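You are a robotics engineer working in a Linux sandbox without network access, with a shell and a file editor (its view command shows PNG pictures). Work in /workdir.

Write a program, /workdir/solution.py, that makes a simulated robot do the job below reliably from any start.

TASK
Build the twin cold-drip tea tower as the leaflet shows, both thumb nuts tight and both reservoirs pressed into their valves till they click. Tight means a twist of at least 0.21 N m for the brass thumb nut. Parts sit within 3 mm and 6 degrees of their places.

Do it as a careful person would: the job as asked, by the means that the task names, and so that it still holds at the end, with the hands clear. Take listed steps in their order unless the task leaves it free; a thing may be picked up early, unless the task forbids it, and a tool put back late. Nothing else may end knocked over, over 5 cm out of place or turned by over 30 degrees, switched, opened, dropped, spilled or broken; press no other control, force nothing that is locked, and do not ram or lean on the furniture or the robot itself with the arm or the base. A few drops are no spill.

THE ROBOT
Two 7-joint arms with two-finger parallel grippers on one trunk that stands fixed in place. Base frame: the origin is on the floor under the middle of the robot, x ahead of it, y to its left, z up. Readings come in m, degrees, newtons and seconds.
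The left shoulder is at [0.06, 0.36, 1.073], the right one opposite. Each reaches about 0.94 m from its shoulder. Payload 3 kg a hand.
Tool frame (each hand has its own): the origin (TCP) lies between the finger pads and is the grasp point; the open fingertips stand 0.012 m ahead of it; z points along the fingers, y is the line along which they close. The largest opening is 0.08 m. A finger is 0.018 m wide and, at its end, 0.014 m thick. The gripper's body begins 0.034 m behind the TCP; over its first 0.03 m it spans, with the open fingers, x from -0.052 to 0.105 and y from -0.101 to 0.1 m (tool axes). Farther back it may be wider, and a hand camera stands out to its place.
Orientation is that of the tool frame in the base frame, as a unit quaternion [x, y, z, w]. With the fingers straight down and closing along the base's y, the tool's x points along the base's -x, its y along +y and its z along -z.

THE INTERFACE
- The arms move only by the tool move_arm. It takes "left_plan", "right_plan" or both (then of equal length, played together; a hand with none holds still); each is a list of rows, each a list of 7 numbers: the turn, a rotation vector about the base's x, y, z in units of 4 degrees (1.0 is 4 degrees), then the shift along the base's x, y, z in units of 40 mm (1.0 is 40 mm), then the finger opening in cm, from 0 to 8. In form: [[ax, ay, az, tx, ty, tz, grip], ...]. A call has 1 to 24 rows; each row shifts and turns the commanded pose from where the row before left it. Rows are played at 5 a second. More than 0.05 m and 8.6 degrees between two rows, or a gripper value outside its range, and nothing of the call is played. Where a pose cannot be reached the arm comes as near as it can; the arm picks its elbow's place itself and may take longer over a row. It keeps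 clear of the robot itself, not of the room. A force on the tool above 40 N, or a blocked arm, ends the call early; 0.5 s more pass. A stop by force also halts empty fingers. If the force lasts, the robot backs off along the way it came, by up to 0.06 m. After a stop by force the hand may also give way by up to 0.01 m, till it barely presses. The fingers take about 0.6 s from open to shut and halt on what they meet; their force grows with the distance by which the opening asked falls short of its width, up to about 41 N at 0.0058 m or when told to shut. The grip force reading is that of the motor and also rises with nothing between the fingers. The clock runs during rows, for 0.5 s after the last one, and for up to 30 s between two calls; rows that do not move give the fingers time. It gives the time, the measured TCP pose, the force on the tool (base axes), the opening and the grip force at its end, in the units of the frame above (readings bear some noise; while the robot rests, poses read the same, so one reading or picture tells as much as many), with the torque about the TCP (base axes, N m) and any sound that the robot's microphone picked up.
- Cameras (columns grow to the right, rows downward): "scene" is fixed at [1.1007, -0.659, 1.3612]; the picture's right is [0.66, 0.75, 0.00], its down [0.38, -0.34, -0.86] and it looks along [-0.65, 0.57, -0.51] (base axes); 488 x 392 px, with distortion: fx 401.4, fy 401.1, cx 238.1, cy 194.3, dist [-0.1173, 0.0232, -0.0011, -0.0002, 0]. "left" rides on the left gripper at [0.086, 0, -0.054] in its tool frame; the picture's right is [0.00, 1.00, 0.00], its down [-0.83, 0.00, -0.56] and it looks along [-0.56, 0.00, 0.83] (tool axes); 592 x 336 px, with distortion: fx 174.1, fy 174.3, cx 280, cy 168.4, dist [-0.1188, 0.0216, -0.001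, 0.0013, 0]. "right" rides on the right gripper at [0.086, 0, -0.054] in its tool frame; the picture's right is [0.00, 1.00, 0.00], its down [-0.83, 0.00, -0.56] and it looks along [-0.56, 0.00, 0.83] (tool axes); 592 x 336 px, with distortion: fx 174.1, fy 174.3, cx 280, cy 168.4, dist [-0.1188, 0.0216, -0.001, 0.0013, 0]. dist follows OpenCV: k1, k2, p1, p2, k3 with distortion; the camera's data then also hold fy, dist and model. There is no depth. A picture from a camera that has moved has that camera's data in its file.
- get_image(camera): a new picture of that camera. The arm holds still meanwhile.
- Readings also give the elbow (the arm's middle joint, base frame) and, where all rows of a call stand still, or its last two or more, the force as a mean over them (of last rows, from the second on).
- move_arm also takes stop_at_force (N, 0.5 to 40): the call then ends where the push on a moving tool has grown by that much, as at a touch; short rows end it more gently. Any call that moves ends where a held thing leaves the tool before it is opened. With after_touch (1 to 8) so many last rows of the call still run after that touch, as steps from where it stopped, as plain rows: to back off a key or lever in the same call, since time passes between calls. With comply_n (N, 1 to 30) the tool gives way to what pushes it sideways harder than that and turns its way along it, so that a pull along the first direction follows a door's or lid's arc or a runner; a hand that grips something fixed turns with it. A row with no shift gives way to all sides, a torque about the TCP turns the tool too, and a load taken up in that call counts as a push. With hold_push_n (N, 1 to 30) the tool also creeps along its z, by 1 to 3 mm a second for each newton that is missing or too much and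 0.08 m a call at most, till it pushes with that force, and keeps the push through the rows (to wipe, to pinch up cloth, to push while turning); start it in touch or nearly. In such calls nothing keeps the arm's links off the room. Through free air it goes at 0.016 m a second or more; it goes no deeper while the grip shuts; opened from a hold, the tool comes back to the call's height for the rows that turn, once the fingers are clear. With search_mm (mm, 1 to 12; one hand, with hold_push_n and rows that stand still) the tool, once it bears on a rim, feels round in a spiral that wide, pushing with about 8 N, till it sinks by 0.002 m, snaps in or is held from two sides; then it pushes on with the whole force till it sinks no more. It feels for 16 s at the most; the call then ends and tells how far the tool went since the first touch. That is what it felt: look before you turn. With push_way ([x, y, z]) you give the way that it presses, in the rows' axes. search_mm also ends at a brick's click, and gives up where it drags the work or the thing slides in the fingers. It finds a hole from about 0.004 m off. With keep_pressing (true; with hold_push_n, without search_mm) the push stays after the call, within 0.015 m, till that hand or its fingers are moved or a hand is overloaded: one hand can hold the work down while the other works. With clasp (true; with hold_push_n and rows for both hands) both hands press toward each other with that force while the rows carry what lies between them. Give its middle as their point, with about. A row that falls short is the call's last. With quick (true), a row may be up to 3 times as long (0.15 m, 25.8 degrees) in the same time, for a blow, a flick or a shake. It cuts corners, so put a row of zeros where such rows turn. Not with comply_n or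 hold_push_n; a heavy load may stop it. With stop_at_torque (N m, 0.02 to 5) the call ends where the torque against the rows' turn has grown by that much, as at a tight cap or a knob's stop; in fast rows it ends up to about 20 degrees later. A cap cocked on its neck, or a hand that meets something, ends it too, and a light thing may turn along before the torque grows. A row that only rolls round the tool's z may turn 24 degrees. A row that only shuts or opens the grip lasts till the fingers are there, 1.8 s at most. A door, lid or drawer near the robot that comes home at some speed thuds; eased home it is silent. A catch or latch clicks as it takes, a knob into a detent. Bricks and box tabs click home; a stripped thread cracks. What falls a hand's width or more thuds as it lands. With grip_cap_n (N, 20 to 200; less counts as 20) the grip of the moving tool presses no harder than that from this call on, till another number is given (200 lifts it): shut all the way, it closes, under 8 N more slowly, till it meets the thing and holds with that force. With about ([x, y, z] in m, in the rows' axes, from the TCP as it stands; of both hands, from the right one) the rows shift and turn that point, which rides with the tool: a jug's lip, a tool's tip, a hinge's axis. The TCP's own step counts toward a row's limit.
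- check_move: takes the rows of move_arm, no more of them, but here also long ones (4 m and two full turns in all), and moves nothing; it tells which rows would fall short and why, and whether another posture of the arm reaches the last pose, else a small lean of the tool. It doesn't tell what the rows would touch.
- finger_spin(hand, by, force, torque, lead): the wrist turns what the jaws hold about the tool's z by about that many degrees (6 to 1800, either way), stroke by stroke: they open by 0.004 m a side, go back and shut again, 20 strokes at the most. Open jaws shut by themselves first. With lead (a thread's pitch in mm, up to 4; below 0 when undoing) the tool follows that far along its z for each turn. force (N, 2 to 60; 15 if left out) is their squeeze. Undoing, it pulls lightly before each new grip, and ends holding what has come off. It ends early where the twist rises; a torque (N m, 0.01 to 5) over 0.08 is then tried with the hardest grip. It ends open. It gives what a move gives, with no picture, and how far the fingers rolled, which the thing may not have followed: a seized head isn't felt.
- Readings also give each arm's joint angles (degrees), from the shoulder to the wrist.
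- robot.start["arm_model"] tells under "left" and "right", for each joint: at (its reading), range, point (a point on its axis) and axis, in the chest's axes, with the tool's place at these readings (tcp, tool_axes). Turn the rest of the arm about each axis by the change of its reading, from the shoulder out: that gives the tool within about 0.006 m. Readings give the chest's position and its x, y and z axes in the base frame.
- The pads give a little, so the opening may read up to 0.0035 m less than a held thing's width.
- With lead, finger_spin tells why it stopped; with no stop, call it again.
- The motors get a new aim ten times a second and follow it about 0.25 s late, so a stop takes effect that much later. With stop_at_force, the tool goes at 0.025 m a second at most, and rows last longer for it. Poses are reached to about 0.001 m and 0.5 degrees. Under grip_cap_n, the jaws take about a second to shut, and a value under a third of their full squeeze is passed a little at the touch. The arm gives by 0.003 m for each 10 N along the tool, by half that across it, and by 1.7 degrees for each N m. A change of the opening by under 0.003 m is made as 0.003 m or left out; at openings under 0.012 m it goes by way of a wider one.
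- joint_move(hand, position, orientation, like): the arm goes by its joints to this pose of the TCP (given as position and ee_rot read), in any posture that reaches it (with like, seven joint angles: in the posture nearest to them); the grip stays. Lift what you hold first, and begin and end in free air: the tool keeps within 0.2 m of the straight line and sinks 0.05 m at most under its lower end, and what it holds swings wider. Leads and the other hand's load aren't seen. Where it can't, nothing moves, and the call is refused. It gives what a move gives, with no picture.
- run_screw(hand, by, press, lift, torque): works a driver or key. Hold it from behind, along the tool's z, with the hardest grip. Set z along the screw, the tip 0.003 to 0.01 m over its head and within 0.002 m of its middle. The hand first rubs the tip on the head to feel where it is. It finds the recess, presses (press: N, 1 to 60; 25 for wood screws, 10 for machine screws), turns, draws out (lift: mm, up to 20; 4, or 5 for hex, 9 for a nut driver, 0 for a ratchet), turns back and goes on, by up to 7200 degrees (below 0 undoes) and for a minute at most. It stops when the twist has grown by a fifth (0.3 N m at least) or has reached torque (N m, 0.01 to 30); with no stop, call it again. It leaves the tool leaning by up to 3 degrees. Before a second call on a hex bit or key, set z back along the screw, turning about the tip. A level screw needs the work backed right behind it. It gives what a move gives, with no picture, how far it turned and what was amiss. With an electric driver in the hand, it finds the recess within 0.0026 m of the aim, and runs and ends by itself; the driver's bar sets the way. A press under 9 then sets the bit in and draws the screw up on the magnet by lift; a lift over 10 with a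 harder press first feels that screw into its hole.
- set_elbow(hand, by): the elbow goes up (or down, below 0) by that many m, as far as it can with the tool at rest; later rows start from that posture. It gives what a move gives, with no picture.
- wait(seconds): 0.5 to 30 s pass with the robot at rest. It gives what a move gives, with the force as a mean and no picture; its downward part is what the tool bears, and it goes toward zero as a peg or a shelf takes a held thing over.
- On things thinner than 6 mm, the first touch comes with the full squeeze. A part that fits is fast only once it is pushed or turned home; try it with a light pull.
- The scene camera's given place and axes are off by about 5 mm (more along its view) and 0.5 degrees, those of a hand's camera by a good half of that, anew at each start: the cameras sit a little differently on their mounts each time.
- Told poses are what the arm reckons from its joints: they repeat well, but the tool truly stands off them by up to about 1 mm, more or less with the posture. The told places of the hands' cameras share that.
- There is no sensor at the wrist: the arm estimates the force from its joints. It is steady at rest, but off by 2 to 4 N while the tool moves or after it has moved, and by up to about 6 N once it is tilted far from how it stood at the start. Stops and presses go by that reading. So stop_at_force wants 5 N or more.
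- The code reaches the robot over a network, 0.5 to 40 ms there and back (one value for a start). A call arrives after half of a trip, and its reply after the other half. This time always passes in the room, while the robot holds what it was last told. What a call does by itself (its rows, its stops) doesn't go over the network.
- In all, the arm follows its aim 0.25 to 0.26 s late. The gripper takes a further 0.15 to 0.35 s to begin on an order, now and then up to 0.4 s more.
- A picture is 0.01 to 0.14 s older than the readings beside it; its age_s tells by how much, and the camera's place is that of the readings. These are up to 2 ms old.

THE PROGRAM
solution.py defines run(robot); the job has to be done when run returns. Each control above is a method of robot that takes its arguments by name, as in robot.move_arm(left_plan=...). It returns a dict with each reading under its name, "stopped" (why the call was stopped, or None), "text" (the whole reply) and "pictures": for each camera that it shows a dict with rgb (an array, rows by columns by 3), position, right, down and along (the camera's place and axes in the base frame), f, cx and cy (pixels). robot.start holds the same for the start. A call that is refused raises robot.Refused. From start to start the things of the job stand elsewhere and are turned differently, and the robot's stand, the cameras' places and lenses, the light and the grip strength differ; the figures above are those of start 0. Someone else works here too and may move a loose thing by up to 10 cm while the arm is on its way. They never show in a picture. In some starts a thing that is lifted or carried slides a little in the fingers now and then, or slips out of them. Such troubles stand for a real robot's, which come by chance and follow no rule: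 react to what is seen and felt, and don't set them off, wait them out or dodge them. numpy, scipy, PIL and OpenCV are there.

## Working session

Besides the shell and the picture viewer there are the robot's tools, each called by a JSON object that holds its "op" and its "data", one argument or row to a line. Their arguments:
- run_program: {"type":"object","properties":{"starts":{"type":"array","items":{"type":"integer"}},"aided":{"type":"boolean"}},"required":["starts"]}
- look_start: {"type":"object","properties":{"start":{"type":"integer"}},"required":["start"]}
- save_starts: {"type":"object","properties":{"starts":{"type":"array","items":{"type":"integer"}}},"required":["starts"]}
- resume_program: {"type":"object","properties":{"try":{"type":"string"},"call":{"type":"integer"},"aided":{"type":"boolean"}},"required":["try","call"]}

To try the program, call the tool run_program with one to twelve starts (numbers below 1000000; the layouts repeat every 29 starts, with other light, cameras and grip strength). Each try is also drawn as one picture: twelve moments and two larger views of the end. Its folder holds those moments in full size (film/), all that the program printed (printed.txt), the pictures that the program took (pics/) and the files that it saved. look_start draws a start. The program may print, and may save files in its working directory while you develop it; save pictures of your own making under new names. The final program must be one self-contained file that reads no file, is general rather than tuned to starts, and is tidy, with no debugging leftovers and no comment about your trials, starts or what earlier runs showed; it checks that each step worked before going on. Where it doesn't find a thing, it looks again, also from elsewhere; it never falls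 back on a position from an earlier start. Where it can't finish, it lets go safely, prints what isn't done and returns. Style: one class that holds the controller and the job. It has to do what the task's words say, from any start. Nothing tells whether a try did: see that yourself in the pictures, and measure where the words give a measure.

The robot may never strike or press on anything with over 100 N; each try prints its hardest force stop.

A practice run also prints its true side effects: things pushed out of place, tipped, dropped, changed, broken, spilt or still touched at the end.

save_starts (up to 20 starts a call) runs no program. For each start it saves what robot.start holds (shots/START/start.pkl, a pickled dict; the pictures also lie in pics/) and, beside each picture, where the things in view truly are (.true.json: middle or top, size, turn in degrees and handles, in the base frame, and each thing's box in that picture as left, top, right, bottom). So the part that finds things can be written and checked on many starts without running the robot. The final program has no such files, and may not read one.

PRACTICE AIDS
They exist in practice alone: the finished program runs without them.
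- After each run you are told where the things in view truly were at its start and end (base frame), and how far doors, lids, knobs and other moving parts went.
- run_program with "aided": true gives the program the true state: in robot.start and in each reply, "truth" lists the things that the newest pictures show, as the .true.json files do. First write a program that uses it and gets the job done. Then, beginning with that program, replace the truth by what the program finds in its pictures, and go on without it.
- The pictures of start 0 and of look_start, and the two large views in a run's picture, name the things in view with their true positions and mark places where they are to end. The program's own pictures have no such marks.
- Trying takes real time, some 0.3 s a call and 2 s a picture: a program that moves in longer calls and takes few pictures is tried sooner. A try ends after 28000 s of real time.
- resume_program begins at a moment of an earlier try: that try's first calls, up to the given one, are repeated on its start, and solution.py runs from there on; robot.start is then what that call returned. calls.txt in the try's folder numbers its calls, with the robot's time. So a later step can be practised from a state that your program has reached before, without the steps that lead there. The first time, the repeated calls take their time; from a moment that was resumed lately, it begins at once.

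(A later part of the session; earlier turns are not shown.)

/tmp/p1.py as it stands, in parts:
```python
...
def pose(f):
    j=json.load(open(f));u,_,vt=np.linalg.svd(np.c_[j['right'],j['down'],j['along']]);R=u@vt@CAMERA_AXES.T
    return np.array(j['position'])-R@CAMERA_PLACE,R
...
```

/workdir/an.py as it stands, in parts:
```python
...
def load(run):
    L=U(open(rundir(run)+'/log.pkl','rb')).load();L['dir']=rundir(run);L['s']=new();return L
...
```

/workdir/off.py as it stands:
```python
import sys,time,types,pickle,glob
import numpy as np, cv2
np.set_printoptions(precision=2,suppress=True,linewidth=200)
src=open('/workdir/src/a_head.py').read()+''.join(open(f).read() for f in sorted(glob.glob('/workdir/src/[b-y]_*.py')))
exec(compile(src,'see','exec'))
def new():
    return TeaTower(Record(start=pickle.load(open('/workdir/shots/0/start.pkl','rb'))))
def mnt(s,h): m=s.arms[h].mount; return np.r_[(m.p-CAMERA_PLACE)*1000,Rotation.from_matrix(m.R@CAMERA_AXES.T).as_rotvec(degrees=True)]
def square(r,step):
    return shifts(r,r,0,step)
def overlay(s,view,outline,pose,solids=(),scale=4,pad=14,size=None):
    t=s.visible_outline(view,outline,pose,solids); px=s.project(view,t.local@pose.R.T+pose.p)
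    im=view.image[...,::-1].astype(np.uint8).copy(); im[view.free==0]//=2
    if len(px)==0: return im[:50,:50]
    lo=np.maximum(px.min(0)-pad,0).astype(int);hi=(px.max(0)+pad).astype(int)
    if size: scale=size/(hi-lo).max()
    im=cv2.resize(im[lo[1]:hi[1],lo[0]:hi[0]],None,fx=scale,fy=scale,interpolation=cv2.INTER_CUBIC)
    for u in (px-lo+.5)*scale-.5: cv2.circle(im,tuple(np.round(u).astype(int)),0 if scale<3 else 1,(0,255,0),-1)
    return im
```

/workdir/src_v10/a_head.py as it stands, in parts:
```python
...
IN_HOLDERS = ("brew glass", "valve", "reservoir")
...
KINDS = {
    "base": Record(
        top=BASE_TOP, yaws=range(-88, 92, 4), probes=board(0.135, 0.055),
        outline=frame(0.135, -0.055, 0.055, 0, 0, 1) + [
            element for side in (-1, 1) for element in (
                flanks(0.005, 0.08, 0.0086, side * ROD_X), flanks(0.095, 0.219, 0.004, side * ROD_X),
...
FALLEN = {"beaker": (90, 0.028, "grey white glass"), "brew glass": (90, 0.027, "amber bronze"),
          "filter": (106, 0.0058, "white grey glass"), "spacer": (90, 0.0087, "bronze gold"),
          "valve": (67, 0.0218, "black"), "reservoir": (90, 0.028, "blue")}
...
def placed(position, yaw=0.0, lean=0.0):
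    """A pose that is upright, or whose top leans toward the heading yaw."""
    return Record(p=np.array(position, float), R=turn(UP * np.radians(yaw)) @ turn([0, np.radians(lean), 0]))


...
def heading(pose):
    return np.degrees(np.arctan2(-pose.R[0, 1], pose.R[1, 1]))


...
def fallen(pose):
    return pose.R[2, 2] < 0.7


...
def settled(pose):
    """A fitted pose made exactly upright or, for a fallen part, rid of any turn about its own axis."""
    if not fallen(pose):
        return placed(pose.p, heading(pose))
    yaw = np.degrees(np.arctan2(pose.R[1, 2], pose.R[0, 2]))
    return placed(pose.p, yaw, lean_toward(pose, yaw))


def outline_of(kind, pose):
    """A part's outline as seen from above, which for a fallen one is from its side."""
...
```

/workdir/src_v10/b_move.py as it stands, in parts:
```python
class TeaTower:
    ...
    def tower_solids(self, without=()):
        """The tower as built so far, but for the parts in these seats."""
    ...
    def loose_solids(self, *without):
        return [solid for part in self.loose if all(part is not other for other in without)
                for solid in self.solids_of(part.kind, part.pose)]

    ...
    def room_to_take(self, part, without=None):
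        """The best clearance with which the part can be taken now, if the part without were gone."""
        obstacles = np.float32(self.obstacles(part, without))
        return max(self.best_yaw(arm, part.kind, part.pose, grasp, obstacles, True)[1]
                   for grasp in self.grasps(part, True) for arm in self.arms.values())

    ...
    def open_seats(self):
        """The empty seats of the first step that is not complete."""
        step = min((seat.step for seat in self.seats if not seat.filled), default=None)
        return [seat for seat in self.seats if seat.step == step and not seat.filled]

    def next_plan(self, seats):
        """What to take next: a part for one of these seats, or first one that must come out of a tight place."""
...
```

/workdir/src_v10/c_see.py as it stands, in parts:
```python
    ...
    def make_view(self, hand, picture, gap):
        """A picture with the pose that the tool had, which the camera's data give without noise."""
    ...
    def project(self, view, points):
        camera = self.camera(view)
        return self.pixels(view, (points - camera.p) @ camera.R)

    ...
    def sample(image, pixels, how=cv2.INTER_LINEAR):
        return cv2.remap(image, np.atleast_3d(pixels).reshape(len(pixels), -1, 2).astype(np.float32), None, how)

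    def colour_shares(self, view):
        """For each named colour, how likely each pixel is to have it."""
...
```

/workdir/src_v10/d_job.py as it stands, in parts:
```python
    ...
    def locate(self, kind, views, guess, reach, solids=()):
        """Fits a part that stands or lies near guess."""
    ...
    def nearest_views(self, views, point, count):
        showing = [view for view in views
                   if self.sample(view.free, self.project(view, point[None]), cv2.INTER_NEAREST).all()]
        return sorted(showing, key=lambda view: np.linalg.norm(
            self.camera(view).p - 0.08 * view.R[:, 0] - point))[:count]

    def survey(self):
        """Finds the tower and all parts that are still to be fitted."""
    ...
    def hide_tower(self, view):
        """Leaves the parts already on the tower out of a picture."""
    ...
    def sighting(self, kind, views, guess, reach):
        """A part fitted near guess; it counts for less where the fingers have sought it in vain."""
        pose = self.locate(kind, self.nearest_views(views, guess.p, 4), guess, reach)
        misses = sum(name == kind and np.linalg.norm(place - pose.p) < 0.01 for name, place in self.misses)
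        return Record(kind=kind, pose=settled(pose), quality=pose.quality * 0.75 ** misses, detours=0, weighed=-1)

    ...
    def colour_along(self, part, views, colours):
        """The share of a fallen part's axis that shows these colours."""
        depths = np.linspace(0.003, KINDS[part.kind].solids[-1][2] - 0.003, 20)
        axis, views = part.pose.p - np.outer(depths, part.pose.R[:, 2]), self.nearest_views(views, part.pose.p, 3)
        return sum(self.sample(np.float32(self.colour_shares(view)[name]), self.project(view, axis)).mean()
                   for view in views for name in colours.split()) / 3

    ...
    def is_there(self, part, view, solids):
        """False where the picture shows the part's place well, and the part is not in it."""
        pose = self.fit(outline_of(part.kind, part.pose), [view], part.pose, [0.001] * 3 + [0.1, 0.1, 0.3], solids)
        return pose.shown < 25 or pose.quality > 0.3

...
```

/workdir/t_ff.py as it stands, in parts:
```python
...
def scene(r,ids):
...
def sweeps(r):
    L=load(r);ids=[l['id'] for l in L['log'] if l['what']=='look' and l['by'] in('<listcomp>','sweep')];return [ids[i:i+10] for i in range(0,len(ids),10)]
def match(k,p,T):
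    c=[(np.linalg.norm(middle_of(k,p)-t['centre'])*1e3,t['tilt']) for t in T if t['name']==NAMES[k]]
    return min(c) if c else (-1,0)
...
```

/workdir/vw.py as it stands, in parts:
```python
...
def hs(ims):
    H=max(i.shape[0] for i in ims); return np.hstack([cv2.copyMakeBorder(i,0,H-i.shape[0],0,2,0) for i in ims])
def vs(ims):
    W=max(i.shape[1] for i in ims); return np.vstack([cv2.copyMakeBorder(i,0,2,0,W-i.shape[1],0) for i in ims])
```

View /tmp/m.png

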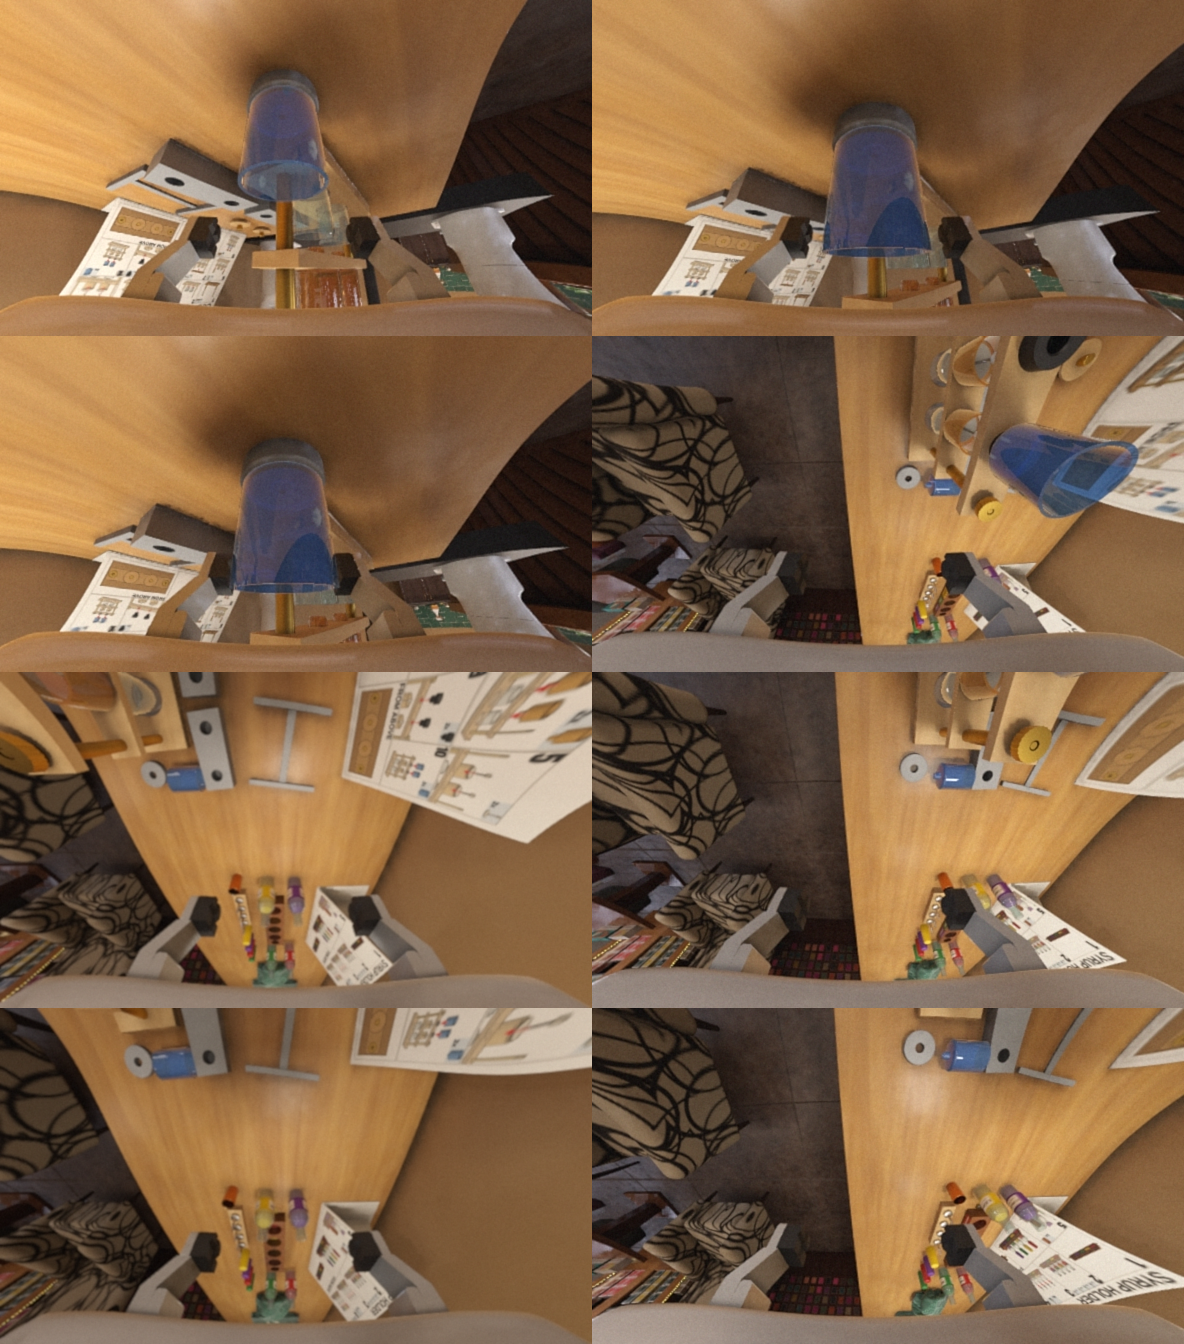

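```bash
cd /workdir; nproc; cat t_plan.py; echo ------; cat t_fall.py; echo -----; cat ex_topple.py; echo ----; cat t_ff.py; cat runs/037_start125/pics/713_left.json; ls shots | tr '\n' ' '; ls runs/037_start125/pics | grep png | head -30 | tr '\n' ' '
```

```text
2
from off import *
def setup(st):
    D=pickle.load(open(f'v/det{st}.pkl','rb'));s=new()
    s.tower=D['base'][0];s.leaflet=D['leaflet'][0]
    s.loose=[Record(kind=k,pose=placed([*p.p[:2],KINDS[k].top if p.p[2]>0.761 or k!='shelf' else 0.755],heading(p)),detours=0,weighed=-1) for k in D if k not in('base','leaflet') for p in D[k]]
    s.note_holders()
    s.work_area=cv2.convexHull(np.float32([p.pose.p[:2]+(x,0) for p in s.loose for x in (0,.2)]))
    return s
def why(s,P,goal):
    k=P.part.kind;ob=s.obstacles(P.part);out=[]
    for i in (0,1):
        pos,ang=s.tool_pose([P.part.pose,goal][i],P.grasp,[P.take_yaw,P.put_yaw][i],i==0)
        import off;rec=[];d0=off.distances
        def d(*a):
            r=d0(*a);rec.append((a,r));return r
        off.distances=d;g=s.strain(P.arm,pos,ang,[P.grasp.opening,KINDS[k].width+.01][i],ob,[])[1];off.distances=d0
        (pts,cols),r=rec[0];rad=np.r_[s.hand_spheres(P.arm,.05)[:,3],[.058]*30];r=r-rad[:,None];a,b=np.unravel_index(r.argmin(),r.shape)
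        out.append((g,' <%s %s yaw%.0f pt%s ob%d%s>'%('TP'[i],(P.part.pose.p[:2]*1000).round(),ang[0],((pts[a]-pos)@attitude(ang)*1000).round(),b,(np.array(cols[b])[[0,1,6,7]]*1000).round())))
    return min(out)[1]
def rehearse(s):
    line='';ok=True
    while not all(x.filled for x in s.seats):
        step=min(x.step for x in s.seats if not x.filled);seats=[x for x in s.seats if x.step==step and not x.filled]
        try: P=s.next_plan(seats)
        except Setback as e:
            ok=False;P=s.plan([p for p in s.loose if p.kind==seats[0].kind],[s.seat_pose(x) for x in seats]);line+=' FAIL'
            if P.cost==np.inf: return line+' %s NONE'%seats[0].kind
        g=P.grasp;k=P.part.kind
        if P.spot is not None:
            line+=' [@%d %s:%s,t%d,g%.0f %s->%s]'%(step,k[:4],P.arm.hand[0],g.tilt,P.gap*1e3,(P.part.pose.p[:2]*1e3).round(),(P.spot.p[:2]*1e3).round());P.part.pose=P.spot;P.part.detours+=1;pass;continue
        if P.gap<0.002: line+=why(s,P,s.seat_pose(seats[P.goal]))
        if P.gap<0.003 or abs(g.tilt)>32 or k=='shelf' or (k=='nut' and g.tilt):
            line+=' %s:%s,t%d%s%s,g%.0f'%(k[:4],P.arm.hand[0],g.tilt,',a%.0f,s%.0f,r%d'%(g.along*1e3,g.aside*1e3,g.roll) if k=='shelf' else '',' shallow'*(g.depth!=KINDS[k].depth),P.gap*1000)
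        seats[P.goal].filled=True;s.loose=[p for p in s.loose if p is not P.part]
        for a in s.arms.values(): a.parked=a is not P.arm
    return line
if __name__=='__main__':
  for st in map(int,sys.argv[1:]):
    t0=time.time();print(st,rehearse(setup(st)),'T%.0f'%(time.time()-t0),flush=True)
------
from t_plan import *
rng=np.random.default_rng(int(sys.argv[1]))
def lay(s,part):
    lean,h,_=FALLEN[part.kind];L=KINDS[part.kind].solids[-1][2];ob=s.obstacles(part)
    for _ in range(1000):
        yaw=rng.uniform(-180,180);c=np.r_[part.pose.p[:2]+rng.normal(0,0.05,2),TABLE]
        pose=placed(c+placed(UP,yaw).R@(L/2,0,h),yaw,lean)
        pts=np.array([pose.p-pose.R[:,2]*t for t in np.linspace(0.01,L-.01,5)]);pts[:,2]=0.745
        if distances(pts,ob).min()>max(x[0] for x in KINDS[part.kind].solids) and c[1]>-0.26 and c[0]>0.25: part.pose=pose;return
for _ in range(int(sys.argv[2])):
    st=rng.integers(29);s=setup(st);kind=rng.choice(list(FALLEN)+['beaker','brew glass']);step=[x.step for x in s.seats if x.kind==kind][0]
    for x in s.seats: x.filled=x.step<step
    s.loose=[p for p in s.loose if any(x.kind==p.kind and not x.filled for x in s.seats)]
    for p in s.loose: p.weighed=99
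    two=[p for p in s.loose if p.kind==kind];k=rng.integers(2);part=two[k];s.loose=[p for p in s.loose if p is not two[1-k]];s.open_seats()[rng.integers(2)].filled=True
    lay(s,part);line='L%d %s at %s yaw %.0f:'%(st,kind,(part.pose.p[:2]*1e3).round(),heading(part.pose));t0=time.time()
    for _ in range(4):
        try: P=s.next_plan(s.open_seats())
        except Setback as e: line+=' FAIL room %.0f'%(1e3*s.room_to_take(part));break
        line+=' [%s %s t%d g%.0f -> %s]'%(P.part.kind[:4],P.arm.hand[0],P.grasp.tilt,P.gap*1e3,'seat' if P.spot is None else '%s %s'%((P.spot.p[:2]*1e3).round(),'bed %.0f'%heading(P.spot) if fallen(P.spot) else 'up'))
        if P.spot is None: break
        P.part.pose=P.spot;P.part.detours+=1
    print(line,'T%.0f'%(time.time()-t0),flush=True)
-----

def topple(d,kind,rng):
    parts=[p for p in d.loose if p.kind==kind and not fallen(p.pose)]
    lean=62 if kind in('beaker','filter') else 48
    r,_,length=KINDS[kind].solids[-1];beds=[]
    for place in [c for c in d.clearings(parts[0]) if c[0]<0.75 and c[1]>-0.23][:3]:
        for yaw in rng.uniform(0,360,6):
            b=placed(place,yaw,lean);low=min(s[8] for s in d.solids_of(kind,b))
            b.p=b.p+UP*(TABLE+0.003-low)+placed(UP,yaw).R[:,0]*length*0.3;beds.append(b)
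    if not beds: print('no bed',kind);return
    P=d.plan(parts,beds,grasps=d.grasps(parts[0],False))
    if P.gap<0.002: print('cannot topple',kind,P.gap);return
    P.spot=beds[P.goal];d.take(P);arm=P.arm
    d.travel(arm,*d.holding_pose(arm,P.spot,P.put_yaw,0.03));d.check_grip(arm,d.look(arm))
    d.go(arm,*d.holding_pose(arm,P.spot,P.put_yaw),step=0.01,rest=2)
    arm.held=None;d.set_fingers(arm,0.08 if KINDS[kind].width>.03 else .05);d.go(arm,arm.p+0.04*UP,step=0.01)
    P.part.pose=placed([*P.spot.p[:2],TABLE+FALLEN[kind][1]],heading(P.spot),FALLEN[kind][0]);d.loose.append(P.part)
def experiment(d,tag):
    d.survey();seed=int(d.tower.p[0]*1e4);rng=np.random.default_rng(seed)
    first=d.tower.p[0]>0.55
    for kind in (['beaker','spacer'] if first else ['brew glass','reservoir']):
        try: topple(d,kind,rng)
        except Setback as e: print('Setback',e);d.free_hands();d.survey()
    d.snap(('setback',))
    d.build()
----
from an import *
NAMES={'beaker':'glass beaker','shelf':'tower shelf','brew glass':'amber brew glass','filter':'white filter','spacer':'brass spacer','nut':'brass thumb nut','valve':'black drip valve','reservoir':'blue reservoir','lid':'wooden lid'}
def middle_of(kind,pose): return pose.p-pose.R[:,2]*KINDS[kind].solids[-1][2]/2
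def scene(r,ids):
    L=load(r);s=L['s'];looks={l['id']:l for l in L['log'] if l['what']=='look'}
    for i in sorted(looks): s.arms[L['views'][i][0]].mount=looks[i]['mount']
    S=U(open(sorted(glob.glob(L['dir']+'/state*'))[-1],'rb')).load()['vars'];l=looks[ids[-1]]
    s.leaflet=S['leaflet'];s.tower=l['tower'] or [x['tower'] for x in looks.values() if x['tower'] is not None][-1];s.seats=l['seats'];s.loose=l['loose']
    for x in s.seats: x.doubted=False
    if s.loose: s.holders=S['holders'];s.work_area=S['work_area']
    V=[view(L,i) for i in ids];T={}
    for i in ids:
        for t in L['views'][i][3] or []: T[(t['name'],*np.round(t['centre'],3))]=t
    s.sweep=lambda:V
    return L,s,V,list(T.values())
def sweeps(r):
    L=load(r);ids=[l['id'] for l in L['log'] if l['what']=='look' and l['by'] in('<listcomp>','sweep')];return [ids[i:i+10] for i in range(0,len(ids),10)]
def match(k,p,T):
    c=[(np.linalg.norm(middle_of(k,p)-t['centre'])*1e3,t['tilt']) for t in T if t['name']==NAMES[k]]
    return min(c) if c else (-1,0)
def report(s,T):
    out=[]
    for p in s.loose:
        d,t=match(p.kind,p.pose,T)
        if (d>4 and p.kind!="nut") or p.quality<0.45 or fallen(p.pose): out.append("%s%s(%.0f,%.0f|%.0f) q%.2f d%.0f t%d"%(p.kind,"~"*int(fallen(p.pose)),*middle_of(p.kind,p.pose)[:2]*1e3,heading(p.pose),p.quality,d,t))
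    return ' | '.join(out)
if __name__=='__main__':
  for r in sys.argv[1:]:
    for n,ids in enumerate(sweeps(r)):
        L,s,V,T=scene(r,ids);t0=time.time()
        ff=s.find_fallen
        def f2(p,v):
            q=p.quality;ff(p,v);print('   ',p.kind,'was %.2f now %.2f'%(q,p.quality),end=';')
        s.find_fallen=f2
        try: s.survey()
        except Setback as e: print(e)
        print(r,n,'T%.0f'%(time.time()-t0),report(s,T),flush=True)
        ims=[vs([overlay(s,v,outline_of(p.kind,p.pose),p.pose,size=220) for v in s.nearest_views(V,p.pose.p,3)]) for p in s.loose if fallen(p.pose)]
        if ims: cv2.imwrite('v/ff%s.png'%r[-2:],hs(ims))
{"position": [0.703, 0.1096, 0.9116], "right": [0.9997, 0.0229, -0.0018], "down": [0.0109, -0.4089, 0.9125], "along": [0.0202, -0.9123, -0.4091], "f": 174.1, "cx": 280.0, "cy": 168.4, "fy": 174.3, "dist": [-0.1188, 0.0216, -0.001, 0.0013, 0], "model": "radial", "age_s": 0.036}0 1 10 11 12 13 14 15 16 17 18 19 2 20 21 22 23 24 25 26 27 28 3 4 5 6 7 8 9 000_left.png 000_right.png 000_scene.png 004_left.png 005_right.png 008_left.png 009_right.png 011_left.png 012_right.png 014_left.png 015_right.png 018_left.png 019_right.png 027_left.png 029_left.png 032_left.png 035_left.png 043_right.png 046_right.png 048_right.png 051_right.png 056_right.png 058_right.png 062_right.png 064_right.png 069_right.png 073_right.png 075_right.png 083_right.png 093_left.png 
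```

View /workdir/runs/037_start125/pics/713_left.png

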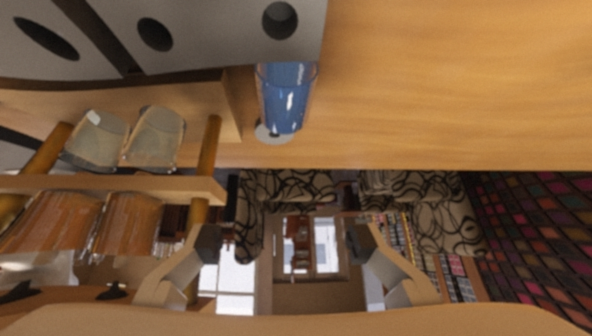

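```bash
cd /workdir; cat off.py | head -40; cat > t_125.py <<'E'
from t_plan import *
import json
from PIL import Image
def pic(run,n):
    f=glob.glob(f'runs/{run}/pics/{n:03d}_*.json')[0];j=json.load(open(f));j['rgb']=np.array(Image.open(f[:-4]+'png').convert('RGB'));return f.split('_')[-1][:-5],j
def V(s,run,ns): return [s.make_view(*pic(run,n),0.08) for n in ns]
R='037_start125'
def first():
    s=new();sw=V(s,R,[4,5,8,9,11,12,14,15,18,19]);rest=V(s,R,[27,29,32,35,43,46,48,51])
    s.sweep=lambda:sw;s.travel=lambda *a:None;s.look=lambda arm:rest.pop(0)
    s.survey();del s.sweep,s.travel,s.look;return s
def show(s): print(' '.join('%s%s(%.0f,%.0f,%.0f|h%.0f q%.2f)'%(p.kind[:4],'~'*int(fallen(p.pose)),*p.pose.p*1000,heading(p.pose),p.quality) for p in s.loose))
if __name__=='__main__':
    s=first();show(s)
    pickle.dump({k:v for k,v in vars(s).items() if k!='robot'},open('/tmp/s125.pkl','wb'))
    for x in s.seats: x.filled=x.step<8 or (x.step==8 and x.x>0)
    s.loose=[p for p in s.loose if p.kind=='lid' or (p.kind=='reservoir' and p.pose.p[0]>0.6)]
    for ids in ([673,674,676,677,679,680,682,683,685,686],[692,693,695,696,698,699,701,702,704,705]):
        s.sweep=lambda:V(s,R,ids);t0=time.time();s.survey();show(s);print('T',time.time()-t0)
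        for p in s.loose: p.weighed=99
        try:
            P=s.next_plan(s.open_seats());print(P.arm.hand,P.grasp,P.gap,P.spot)
        except Setback as e: print(e,'room',s.room_to_take(s.loose[-1]))
        print('T',time.time()-t0)
    del s.sweep
    pickle.dump({k:v for k,v in vars(s).items() if k!='robot'},open('/tmp/s125b.pkl','wb'))
    print(np.round(s.holders,3))
E
OMP_NUM_THREADS=1 python t_125.py
```

```text
import sys,time,types,pickle,glob
import numpy as np, cv2
np.set_printoptions(precision=2,suppress=True,linewidth=200)
src=open('/workdir/src/a_head.py').read()+''.join(open(f).read() for f in sorted(glob.glob('/workdir/src/[b-y]_*.py')))
exec(compile(src,'see','exec'))
def new():
    return TeaTower(Record(start=pickle.load(open('/workdir/shots/0/start.pkl','rb'))))
def mnt(s,h): m=s.arms[h].mount; return np.r_[(m.p-CAMERA_PLACE)*1000,Rotation.from_matrix(m.R@CAMERA_AXES.T).as_rotvec(degrees=True)]
def square(r,step):
    return shifts(r,r,0,step)
def overlay(s,view,outline,pose,solids=(),scale=4,pad=14,size=None):
    t=s.visible_outline(view,outline,pose,solids); px=s.project(view,t.local@pose.R.T+pose.p)
    im=view.image[...,::-1].astype(np.uint8).copy(); im[view.free==0]//=2
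    if len(px)==0: return im[:50,:50]
    lo=np.maximum(px.min(0)-pad,0).astype(int);hi=(px.max(0)+pad).astype(int)
    if size: scale=size/(hi-lo).max()
    im=cv2.resize(im[lo[1]:hi[1],lo[0]:hi[0]],None,fx=scale,fy=scale,interpolation=cv2.INTER_CUBIC)
    for u in (px-lo+.5)*scale-.5: cv2.circle(im,tuple(np.round(u).astype(int)),0 if scale<3 else 1,(0,255,0),-1)
    return im
lid(338,213,768|h-0 q0.80) lid(441,207,767|h-0 q0.78) rese(297,-26,822|h0 q0.61) rese(696,-107,823|h0 q0.58) valv(701,53,792|h0 q0.89) valv(439,43,791|h0 q0.89) nut(539,-166,757|h-0 q0.87) nut(732,-221,757|h0 q0.78) shel(660,243,767|h-7 q0.99) shel(649,157,766|h-7 q0.99) spac(744,-44,832|h0 q0.91) spac(674,-43,832|h0 q0.92) filt(653,-210,804|h-0 q0.89) filt(417,-197,804|h0 q0.84) brew(612,47,831|h-0 q0.53) brew(529,43,831|h0 q0.54) beak(800,57,805|h0 q0.71) beak(291,-130,805|h0 q0.46)
lid(338,213,767|h-0 q0.77) lid(441,207,767|h-0 q0.81) rese~(708,-50,767|h-89 q0.56)
T 13.904316425323486
no reservoir can be reached room -0.011387054920196534
T 36.25432586669922
lid(338,213,767|h-0 q0.80) lid(441,207,767|h-0 q0.73) rese~(707,-52,767|h-89 q0.57)
T 13.106008291244507
no reservoir can be reached room -0.008073536902666092
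T 33.4517707824707
[[ 0.3  -0.03  1.    0.    0.    0.    0.03  0.76  0.    0.  ]
 [ 0.7  -0.11  1.    0.    0.    0.    0.03  0.76  0.    0.  ]
 [ 0.66  0.24  0.99 -0.13  0.09  0.05  0.    0.75  0.    0.  ]
 [ 0.65  0.16  0.99 -0.13  0.09  0.05  0.    0.75  0.    0.  ]
 [ 0.66  0.05  1.    0.07  0.07  0.03  0.    0.78  0.    0.  ]
 [ 0.48  0.04 -1.   -0.01  0.07  0.03  0.    0.78  0.    0.  ]]
```

```bash
cd /workdir; cat > t_125c.py <<'E'
from t_125 import *
from an import hs,vs
s=new();s.__dict__.update(pickle.load(open('/tmp/s125b.pkl','rb')))
part=[p for p in s.loose if p.kind=='reservoir'][0]
ims=[]
for ids in ([673,674,676,677,679,680,682,683,685,686],[692,693,695,696,698,699,701,702,704,705]):
    views=V(s,R,ids)
    for v in views: s.hide_tower(v)
    for g in (placed([.707,-.051,.768],-89,90),placed([.707,.018,.768],91,90)):
        o=s.sighting('reservoir',views,g,0.008);print(o.pose.p*1e3,heading(o.pose),'q',o.quality,'col',s.colour_along(o,views,'blue'))
        ims.append(hs([overlay(s,v,outline_of('reservoir',o.pose),o.pose,size=280) for v in s.nearest_views(views,o.pose.p,4)]))
cv2.imwrite('/tmp/m.png',vs(ims))
part.pose=o.pose;t0=time.time()
print('room',s.room_to_take(part))
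try:
    P=s.next_plan(s.open_seats());print(P.arm.hand,P.grasp,P.gap,P.spot,P.take_yaw,P.put_yaw)
except Setback as e: print(e)
print(time.time()-t0)
E
OMP_NUM_THREADS=1 python t_125c.py
```

```text
[708.22 -50.02 766.72] -88.38590150356731 q 0.5602678571428571 col 0.91381407
[707.2   14.23 767.62] 89.729812347801 q 0.4045643153526971 col 0.9695031
[708.57 -49.58 767.56] -88.80072153078129 q 0.4531590413943355 col 0.77526075
[706.08  15.04 767.75] 91.00795183809801 q 0.5070993914807302 col 0.96778995
room 0.0014669479615986346
left namespace(tilt=58, along=0, aside=0.0, roll=0, depth=0.011, opening=0.076, cost=np.float64(0.0008481988957616902)) 0.0014669479615986346 None -88.99204816190199 -129.8612370485879
0.2808101177215576
```

View /tmp/m.png

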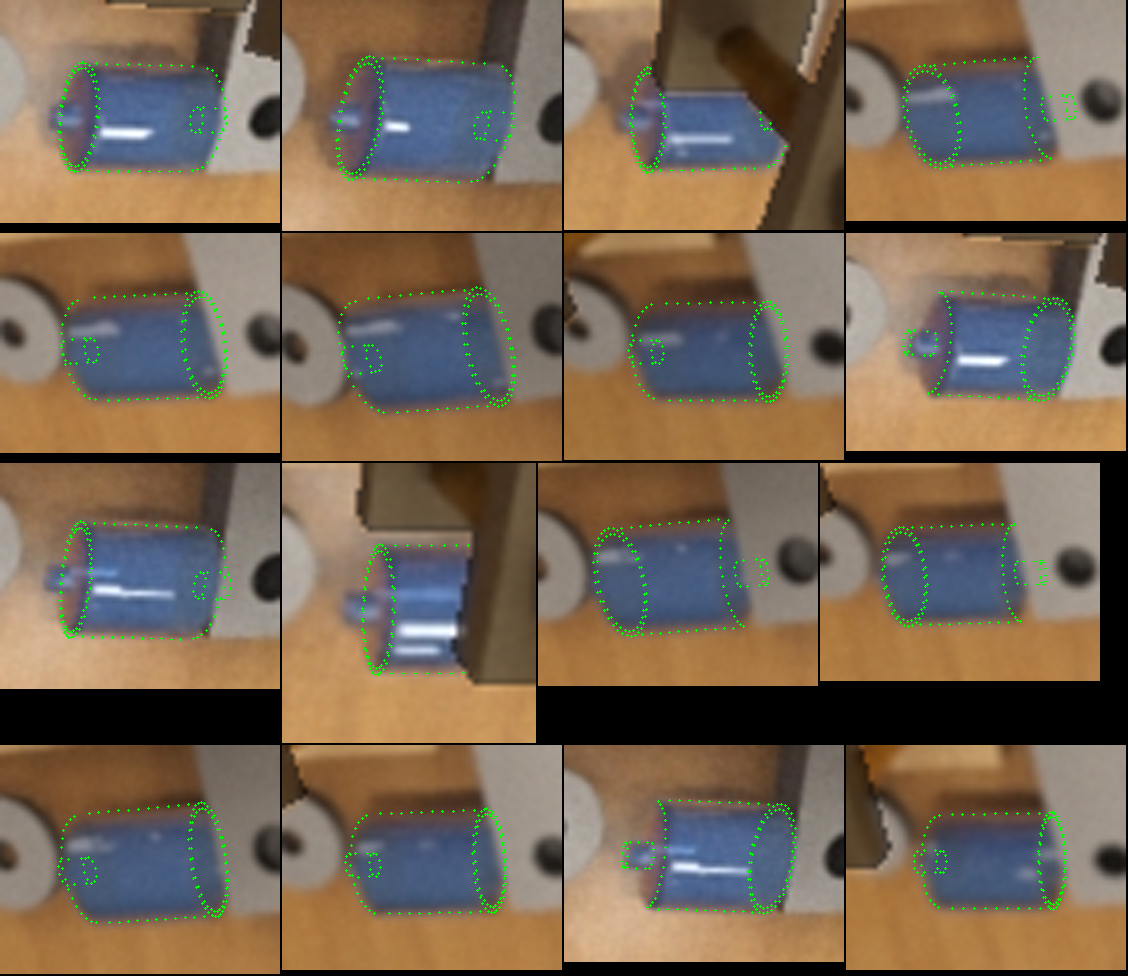

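```bash
cd /workdir; cat an.py; for d in runs/*; do n=$(grep -c '~' $d/printed.txt 2>/dev/null); [ "$n" != 0 ] && [ -n "$n" ] && echo $d $n $(ls $d | grep -c state) $(ls $d | grep log); done; for d in runs/02[5-9]* runs/03[0-3]*; do grep -h '^SURVEY' $d/printed.txt | grep -o '[a-z]*~([^)]*)' | tr '\n' ' ' | sed "s|^|$d |"; echo; done | grep '~'
```

```text
from off import *
import off,json,os
from vw import mont,hs,vs
class U(pickle.Unpickler):
    def find_class(s,m,n):
        return getattr(off,n) if m.startswith('<') else super().find_class(m,n)
def rundir(run): return glob.glob(f'/workdir/runs/{run}*')[0]
def load(run):
    L=U(open(rundir(run)+'/log.pkl','rb')).load();L['dir']=rundir(run);L['s']=new();return L
def picfile(L,i):
    if 'files' not in L:
        L['files']={}
        J=[(f,np.array(json.load(open(f))['position'])) for f in sorted(glob.glob(L['dir']+'/pics/*.json'),key=lambda f:(int(os.path.basename(f).split('_')[0]),f)) if not f.endswith('true.json') and not os.path.basename(f).startswith('000')]
        k=0
        for j in sorted(L['views']):
            while np.abs(J[k][1]-L['views'][j][1]['position']).max()>1e-4 or L['views'][j][0] not in J[k][0]: k+=1
            L['files'][j]=J[k][0][:-5]+'.png';k+=1
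    return L['files'][i]
def raw(L,i): return cv2.imread(picfile(L,i))
def view(L,i):
    h,p,gap,_=L['views'][i];v=L['s'].make_view(h,{**p,'rgb':raw(L,i)[...,::-1]},gap);v.id=i;return v
def views_of(L,f):
    for h,m in f['mounts'].items(): L['s'].arms[h].mount=Record(p=m.p.copy(),R=m.R.copy())
    V=[]
    for i,p,R,ld in f['views']:
        v=view(L,i);v.p,v.R,v.load=p,R,ld;V.append(v)
    return V
def fits(L,by=None,i=None): return [f for f in L['log'] if f['what']=='fit' and (by is None or f['by'].startswith(by)) and (i is None or f['views'][-1][0]==i)]
def show(L,f,size=400,only=None):
    V=views_of(L,f)
    return [overlay(L['s'],v,f['outline'],f['result'],f['solids'],size=size) for v in (V if only is None else V[-only:])]
runs/012_start0 5 8 log.pkl
runs/013_start0 5 3 log.pkl
runs/016_start0 5 19 log.pkl
runs/022_start33 5 19 log.pkl
runs/026_start37 8 26 log.pkl
runs/026_start63 10 20 log.pkl
runs/027_start76 4 50 log.pkl
runs/027_start85 9 44 log.pkl
runs/029_start65 3 28 log.pkl
runs/026_start37 rese~(730,152|0.56) spac~(325,46|0.58) filt~(829,-258|0.67) brew~(757,85|0.62) rese~(799,153|0.60) spac~(802,279|0.85) filt~(829,-256|0.73) brew~(758,83|0.58) rese~(731,152|0.66) spac~(755,199|0.79) filt~(830,-257|0.71) brew~(757,84|0.57) rese~(730,152|0.61) spac~(801,279|0.88) filt~(828,-257|0.66) brew~(757,83|0.60) rese~(731,151|0.59) spac~(802,278|0.82) filt~(829,-257|0.67) brew~(758,83|0.60) rese~(731,151|0.65) spac~(755,199|0.81) filt~(830,-257|0.76) brew~(758,83|0.60) rese~(798,153|0.62) spac~(755,199|0.85) filt~(830,-259|0.64) brew~(757,83|0.57) rese~(731,151|0.67) spac~(292,-159|0.79) filt~(826,-257|0.76) brew~(758,83|0.61) 
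runs/026_start63 valv~(858,212|0.51) spac~(832,86|0.79) brew~(478,-248|0.58) valv~(855,216|0.49) spac~(832,86|0.67) brew~(479,-248|0.53) valv~(855,217|0.52) spac~(831,86|0.77) brew~(478,-248|0.59) beak~(290,-229|0.51) valv~(854,217|0.47) spac~(898,17|0.65) brew~(428,-225|0.54) beak~(712,-55|0.40) valv~(854,217|0.48) spac~(832,86|0.69) brew~(479,-248|0.54) beak~(719,-124|0.41) valv~(855,217|0.53) spac~(832,86|0.79) brew~(478,-248|0.60) beak~(525,198|0.39) valv~(859,212|0.48) spac~(831,85|0.71) brew~(478,-248|0.59) valv~(854,217|0.50) spac~(831,86|0.78) brew~(479,-246|0.58) beak~(719,-124|0.40) valv~(855,217|0.53) spac~(832,86|0.78) brew~(478,-248|0.58) beak~(763,-230|0.41) valv~(854,217|0.50) spac~(831,86|0.73) brew~(479,-249|0.57) beak~(712,-54|0.39) 
runs/027_start76 spac~(367,-142|0.67) beak~(421,194|0.58) spac~(321,-63|0.67) spac~(318,-141|0.78) spac~(364,-61|0.78) 
runs/027_start85 rese~(478,-188|0.65) brew~(474,141|0.63) rese~(545,-186|0.66) brew~(470,137|0.67) rese~(478,-187|0.67) rese~(477,-187|0.69) rese~(545,-185|0.64) rese~(478,-187|0.70) rese~(478,-187|0.71) rese~(545,-185|0.66) rese~(478,-187|0.68) 
runs/029_start65 brew~(381,-83|0.55) brew~(522,17|0.44) brew~(542,85|0.46) 
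```

```bash
cd /workdir; cat > t_125d.py <<'E'
from t_125 import *
from an import hs,vs
s=new();s.__dict__.update(pickle.load(open('/tmp/s125b.pkl','rb')))
part=[p for p in s.loose if p.kind=='reservoir'][0];part.pose=placed([.7065,.015,.7677],90.5,90)
v=s.make_view(*pic(R,713),0.076);ims=[]
for so in (s.tower_solids()+s.loose_solids(part),s.tower_solids()+s.loose_solids(part)+s.holders):
    p=s.locate('reservoir',[v],part.pose,0.01,so);print(p.p*1e3,heading(p),p.quality,p.shown,s.is_there(Record(kind='reservoir',pose=settled(p)),v,so))
    ims.append(overlay(s,v,outline_of('reservoir',p),p,so,size=500))
    ims.append(overlay(s,v,outline_of('reservoir',p),part.pose,so,size=500))
cv2.imwrite('/tmp/m.png',hs(ims))
E
OMP_NUM_THREADS=1 python t_125d.py
```

```text
[708.42   5.21 768.87] 85.29253815149234 0.2548262548262548 259 False
[708.62  15.18 769.03] 90.50388982533835 0.5111111111111111 225 True
```

View /tmp/m.png

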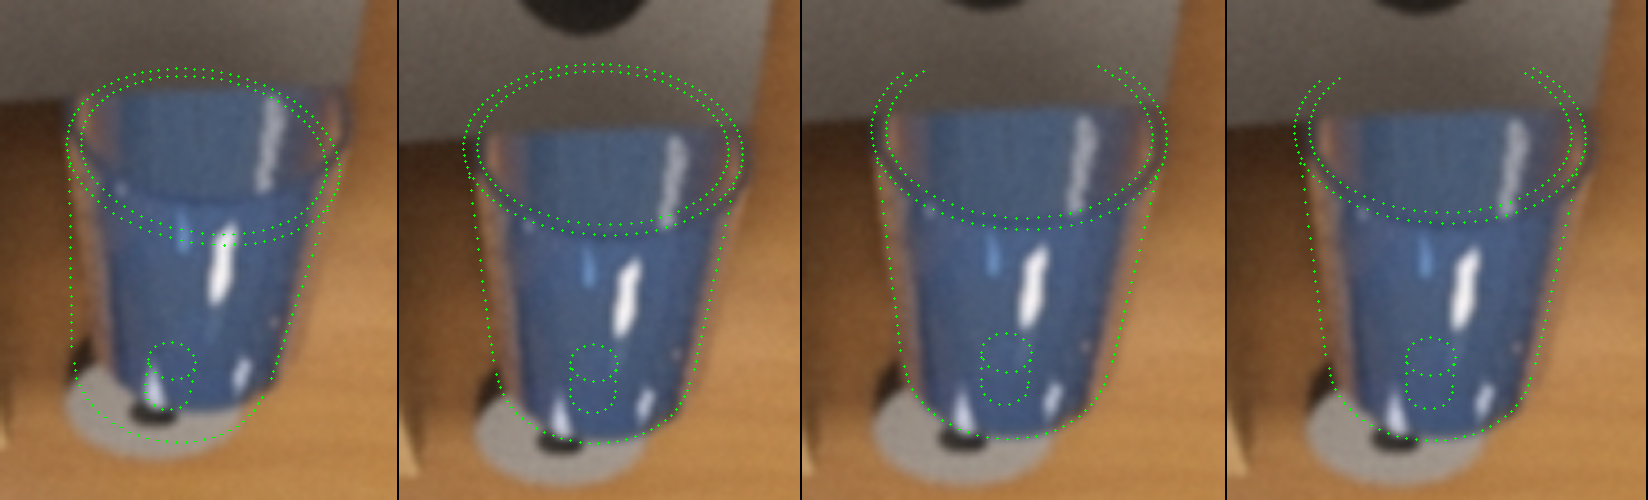

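```bash
cd /workdir; cat > t_flip.py <<'E'
from t_ff import *
import t_125
def cues(s,kind,views,guess):
    L=KINDS[kind].solids[-1][2];r,top,bottom=max(KINDS[kind].solids);lean,h,colours=FALLEN[kind];depth=(top+bottom)/2
    mid=guess.p-depth*guess.R[:,2];out=[]
    near=s.nearest_views(views,mid,6)
    for yaw in (0,180):
        g=placed(mid,heading(guess)+yaw,lean);g.p+=depth*g.R[:,2]
        pose=s.locate(kind,near[:4],g,0.008,s.holders);q=pose.quality;pose=settled(pose)
        def col(d,vs):
            ax=pose.p-np.outer(d,pose.R[:,2]);c=[]
            for v in vs:
                px=s.project(v,ax);c.append(sum(s.sample(np.float32(s.colour_shares(v)[n]),px).mean() for n in colours.split()))
            return np.array(c)
        a=col(np.linspace(.003,L-.003,20),near);n=col(np.linspace(KINDS[kind].solids[-1][1]+.003,L-.003,6),near)
        out.append((pose,q,a,n))
    return out
def line(tag,o,d): print(tag,'d%3.0f q%.2f all3 %.2f all6 %.2f neck'%(d,o[1],o[2][:3].mean(),o[2].mean()),o[3],'mean %.2f'%o[3].mean(),flush=True)
if sys.argv[1]=='125':
    s=new();s.__dict__.update(pickle.load(open('/tmp/s125b.pkl','rb')))
    fs=sorted(int(os.path.basename(f)[:3]) for f in glob.glob('runs/037_start125/pics/*.json'));fs=[f for f in fs if f>=673 and f!=713]
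    for k in range(0,len(fs),10):
        views=t_125.V(s,t_125.R,fs[k:k+10])
        for v in views: s.hide_tower(v)
        for o,d in zip(cues(s,'reservoir',views,placed([.7065,.015,.768],90.5,90)),(0,14)): line('125/%d'%k,o,d)
else:
  for r in sys.argv[1:]:
    for n,ids in list(enumerate(sweeps(r)))[1:5]:
        L,s,V,T=scene(r,ids)
        for v in V: s.hide_tower(v)
        try: s.survey()
        except Setback as e: print(e);continue
        for p in s.loose:
            if fallen(p.pose) and p.kind in IN_HOLDERS:
                for o in cues(s,p.kind,V,p.pose): line('%s/%d %s'%(r,n,p.kind[:4]),o,match(p.kind,o[0],T)[0])
E
export OMP_NUM_THREADS=1; (python t_flip.py 125; python t_flip.py 027_start85 029_start65) > /tmp/a.txt 2>&1 & python t_flip.py 026_start37 026_start63 > /tmp/b.txt 2>&1; wait; cat /tmp/a.txt /tmp/b.txt
```

```text
125/0 d  0 q0.53 all3 0.96 all6 0.97 neck [0.96 0.97 0.94 0.95 0.97 0.97] mean 0.96
125/0 d 14 q0.57 all3 0.92 all6 0.88 neck [0.97 0.11 0.97 0.04 0.18 0.17] mean 0.41
125/10 d  0 q0.52 all3 0.87 all6 0.92 neck [0.96 0.94 0.97 0.97 0.95 0.87] mean 0.94
125/10 d 14 q0.45 all3 0.78 all6 0.82 neck [0.94 0.02 0.24 0.26 0.2  0.11] mean 0.29
125/20 d  0 q0.50 all3 0.94 all6 0.95 neck [0.93 0.93 0.97 0.97 0.97 0.9 ] mean 0.95
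125/20 d 14 q0.50 all3 0.85 all6 0.86 neck [0.   0.97 0.24 0.3  0.22 0.2 ] mean 0.32
125/30 d  0 q0.55 all3 0.96 all6 0.97 neck [0.95 0.97 0.94 0.96 0.97 0.97] mean 0.96
125/30 d 14 q0.59 all3 0.92 all6 0.88 neck [0.97 0.14 0.97 0.02 0.24 0.17] mean 0.42
125/40 d  0 q0.53 all3 0.87 all6 0.92 neck [0.94 0.94 0.97 0.97 0.94 0.89] mean 0.94
125/40 d 14 q0.47 all3 0.78 all6 0.82 neck [0.96 0.01 0.3  0.28 0.19 0.13] mean 0.31
125/50 d  0 q0.49 all3 0.94 all6 0.88 neck [0.95 0.94 0.97 0.97 0.85 0.95] mean 0.94
125/50 d 14 q0.51 all3 0.85 all6 0.78 neck [0.   0.97 0.32 0.26 0.   0.19] mean 0.29
125/60 d  0 q0.53 all3 0.96 all6 0.97 neck [0.95 0.97 0.92 0.95 0.97 0.97] mean 0.96
125/60 d 14 q0.58 all3 0.92 all6 0.89 neck [0.97 0.13 0.97 0.09 0.25 0.16] mean 0.43
027_start85/1 rese d -1 q0.60 all3 0.86 all6 0.85 neck [0.77 0.02 0.89 0.24 0.26 0.  ] mean 0.36
027_start85/1 rese d -1 q0.59 all3 0.91 all6 0.94 neck [0.92 0.97 0.83 0.95 0.91 0.97] mean 0.92
027_start85/1 brew d  2 q0.64 all3 0.49 all6 0.54 neck [0.76 0.74 0.   0.7  0.89 0.77] mean 0.64
027_start85/1 brew d 27 q0.53 all3 0.38 all6 0.41 neck [0.16 0.04 0.14 0.05 0.17 0.76] mean 0.22
027_start85/2 rese d -1 q0.67 all3 0.91 all6 0.74 neck [0.95 0.9  0.37 0.92 0.04] mean 0.64
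027_start85/2 rese d -1 q0.59 all3 0.86 all6 0.71 neck [0.38 0.95 0.   0.93 0.02] mean 0.46
027_start85/2 brew d  3 q0.65 all3 0.48 all6 0.46 neck [0.67 0.38 0.94 0.85 0.88 0.24] mean 0.66
027_start85/2 brew d 28 q0.54 all3 0.31 all6 0.31 neck [0.19 0.17 0.02 0.06 0.44 0.02] mean 0.15
027_start85/3 rese d -1 q0.64 all3 0.87 all6 0.83 neck [0.38 0.94 0.94 0.02] mean 0.57
027_start85/3 rese d -1 q0.59 all3 0.89 all6 0.84 neck [0.95 0.91 0.85 0.  ] mean 0.68
027_start85/4 rese d -1 q0.69 all3 0.85 all6 0.85 neck [0.79 0.09 0.76] mean 0.55
027_start85/4 rese d -1 q0.57 all3 0.91 all6 0.91 neck [0.95 0.97 0.9 ] mean 0.94
029_start65/4 brew d181 q0.50 all3 0.45 all6 0.46 neck [0. 0. 0. 0.] mean 0.00
029_start65/4 brew d162 q0.41 all3 0.50 all6 0.55 neck [0.05 0.18 0.23 0.48] mean 0.24
026_start37/1 rese d -1 q0.66 all3 0.86 all6 0.80 neck [0.85 0.87 0.27 0.94 0.75 0.76] mean 0.74
026_start37/1 rese d -1 q0.57 all3 0.80 all6 0.71 neck [0.   0.13 0.26 0.07 0.   0.03] mean 0.08
026_start37/1 brew d  2 q0.65 all3 0.64 all6 0.62 neck [0.51 0.79 0.77 0.22 0.3  0.69] mean 0.55
026_start37/1 brew d 29 q0.54 all3 0.54 all6 0.54 neck [0.02 0.46 0.66 0.27 0.02 0.51] mean 0.32
026_start37/2 rese d -1 q0.60 all3 0.82 all6 0.85 neck [0.94 0.82 0.93 0.79 0.89 0.95] mean 0.89
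026_start37/2 rese d -1 q0.50 all3 0.68 all6 0.71 neck [0.01 0.06 0.15 0.   0.06 0.  ] mean 0.05
026_start37/2 brew d  3 q0.64 all3 0.68 all6 0.56 neck [0.69 0.85 0.35 0.74 0.27 0.7 ] mean 0.60
026_start37/2 brew d 29 q0.56 all3 0.57 all6 0.45 neck [0.29 0.47 0.04 0.6  0.08 0.  ] mean 0.25
026_start37/3 rese d -1 q0.61 all3 0.79 all6 0.80 neck [0.95 0.96 0.4  0.87 0.95 0.94] mean 0.84
026_start37/3 rese d -1 q0.53 all3 0.74 all6 0.72 neck [0.02 0.67 0.95 0.   0.45 0.32] mean 0.40
026_start37/3 brew d  2 q0.61 all3 0.68 all6 0.58 neck [0.68 0.87 0.29 0.74 0.24 0.7 ] mean 0.59
026_start37/3 brew d 29 q0.57 all3 0.58 all6 0.49 neck [0.31 0.42 0.13 0.61 0.27 0.  ] mean 0.29
026_start37/4 rese d -1 q0.67 all3 0.86 all6 0.81 neck [0.85 0.92 0.26 0.94 0.73 0.82] mean 0.75
026_start37/4 rese d -1 q0.53 all3 0.83 all6 0.74 neck [0.   0.18 0.95 0.51 0.   0.01] mean 0.28
026_start37/4 brew d  2 q0.64 all3 0.64 all6 0.63 neck [0.43 0.83 0.79 0.22 0.29 0.7 ] mean 0.54
026_start37/4 brew d 28 q0.51 all3 0.51 all6 0.54 neck [0.01 0.38 0.53 0.25 0.04 0.43] mean 0.27
026_start63/1 valv d  2 q0.52 all3 0.79 all6 0.75 neck [0.63 0.64 0.79 0.88 0.46 0.44] mean 0.64
026_start63/1 valv d 19 q0.41 all3 0.56 all6 0.54 neck [0.38 0.38 0.35 0.27 0.32 0.33] mean 0.34
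026_start63/1 brew d 26 q0.58 all3 0.52 all6 0.54 neck [0.31 0.3  0.1  0.58 0.47 0.19] mean 0.32
026_start63/1 brew d  1 q0.58 all3 0.51 all6 0.46 neck [0.17 0.43 0.1  0.26 0.37 0.32] mean 0.28
026_start63/2 valv d  1 q0.49 all3 0.82 all6 0.78 neck [0.65 0.7  0.86 0.54 0.46 0.92] mean 0.69
026_start63/2 valv d 19 q0.34 all3 0.56 all6 0.56 neck [0.37 0.33 0.36 0.38 0.38 0.32] mean 0.36
026_start63/2 brew d  2 q0.54 all3 0.55 all6 0.50 neck [0.07 0.53 0.05 0.25 0.45 0.21] mean 0.26
026_start63/2 brew d 26 q0.47 all3 0.57 all6 0.52 neck [0.41 0.07 0.43 0.48 0.3  0.  ] mean 0.28
026_start63/3 valv d  2 q0.53 all3 0.81 all6 0.79 neck [0.68 0.67 0.8  0.66 0.84 0.53] mean 0.70
026_start63/3 valv d 18 q0.38 all3 0.58 all6 0.58 neck [0.43 0.39 0.37 0.39 0.36 0.41] mean 0.39
026_start63/3 brew d 27 q0.50 all3 0.61 all6 0.58 neck [0.36 0.37 0.11 0.66 0.   0.23] mean 0.29
026_start63/3 brew d  1 q0.50 all3 0.60 all6 0.55 neck [0.17 0.06 0.78 0.31 0.2  0.51] mean 0.34
026_start63/4 valv d  2 q0.52 all3 0.78 all6 0.74 neck [0.61 0.63 0.81 0.91 0.43 0.39] mean 0.63
026_start63/4 valv d 20 q0.37 all3 0.55 all6 0.55 neck [0.35 0.35 0.34 0.32 0.34 0.35] mean 0.34
026_start63/4 brew d  1 q0.59 all3 0.54 all6 0.47 neck [0.34 0.38 0.12 0.28 0.3  0.15] mean 0.26
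026_start63/4 brew d 26 q0.51 all3 0.54 all6 0.56 neck [0.31 0.32 0.09 0.62 0.51 0.23] mean 0.35
```

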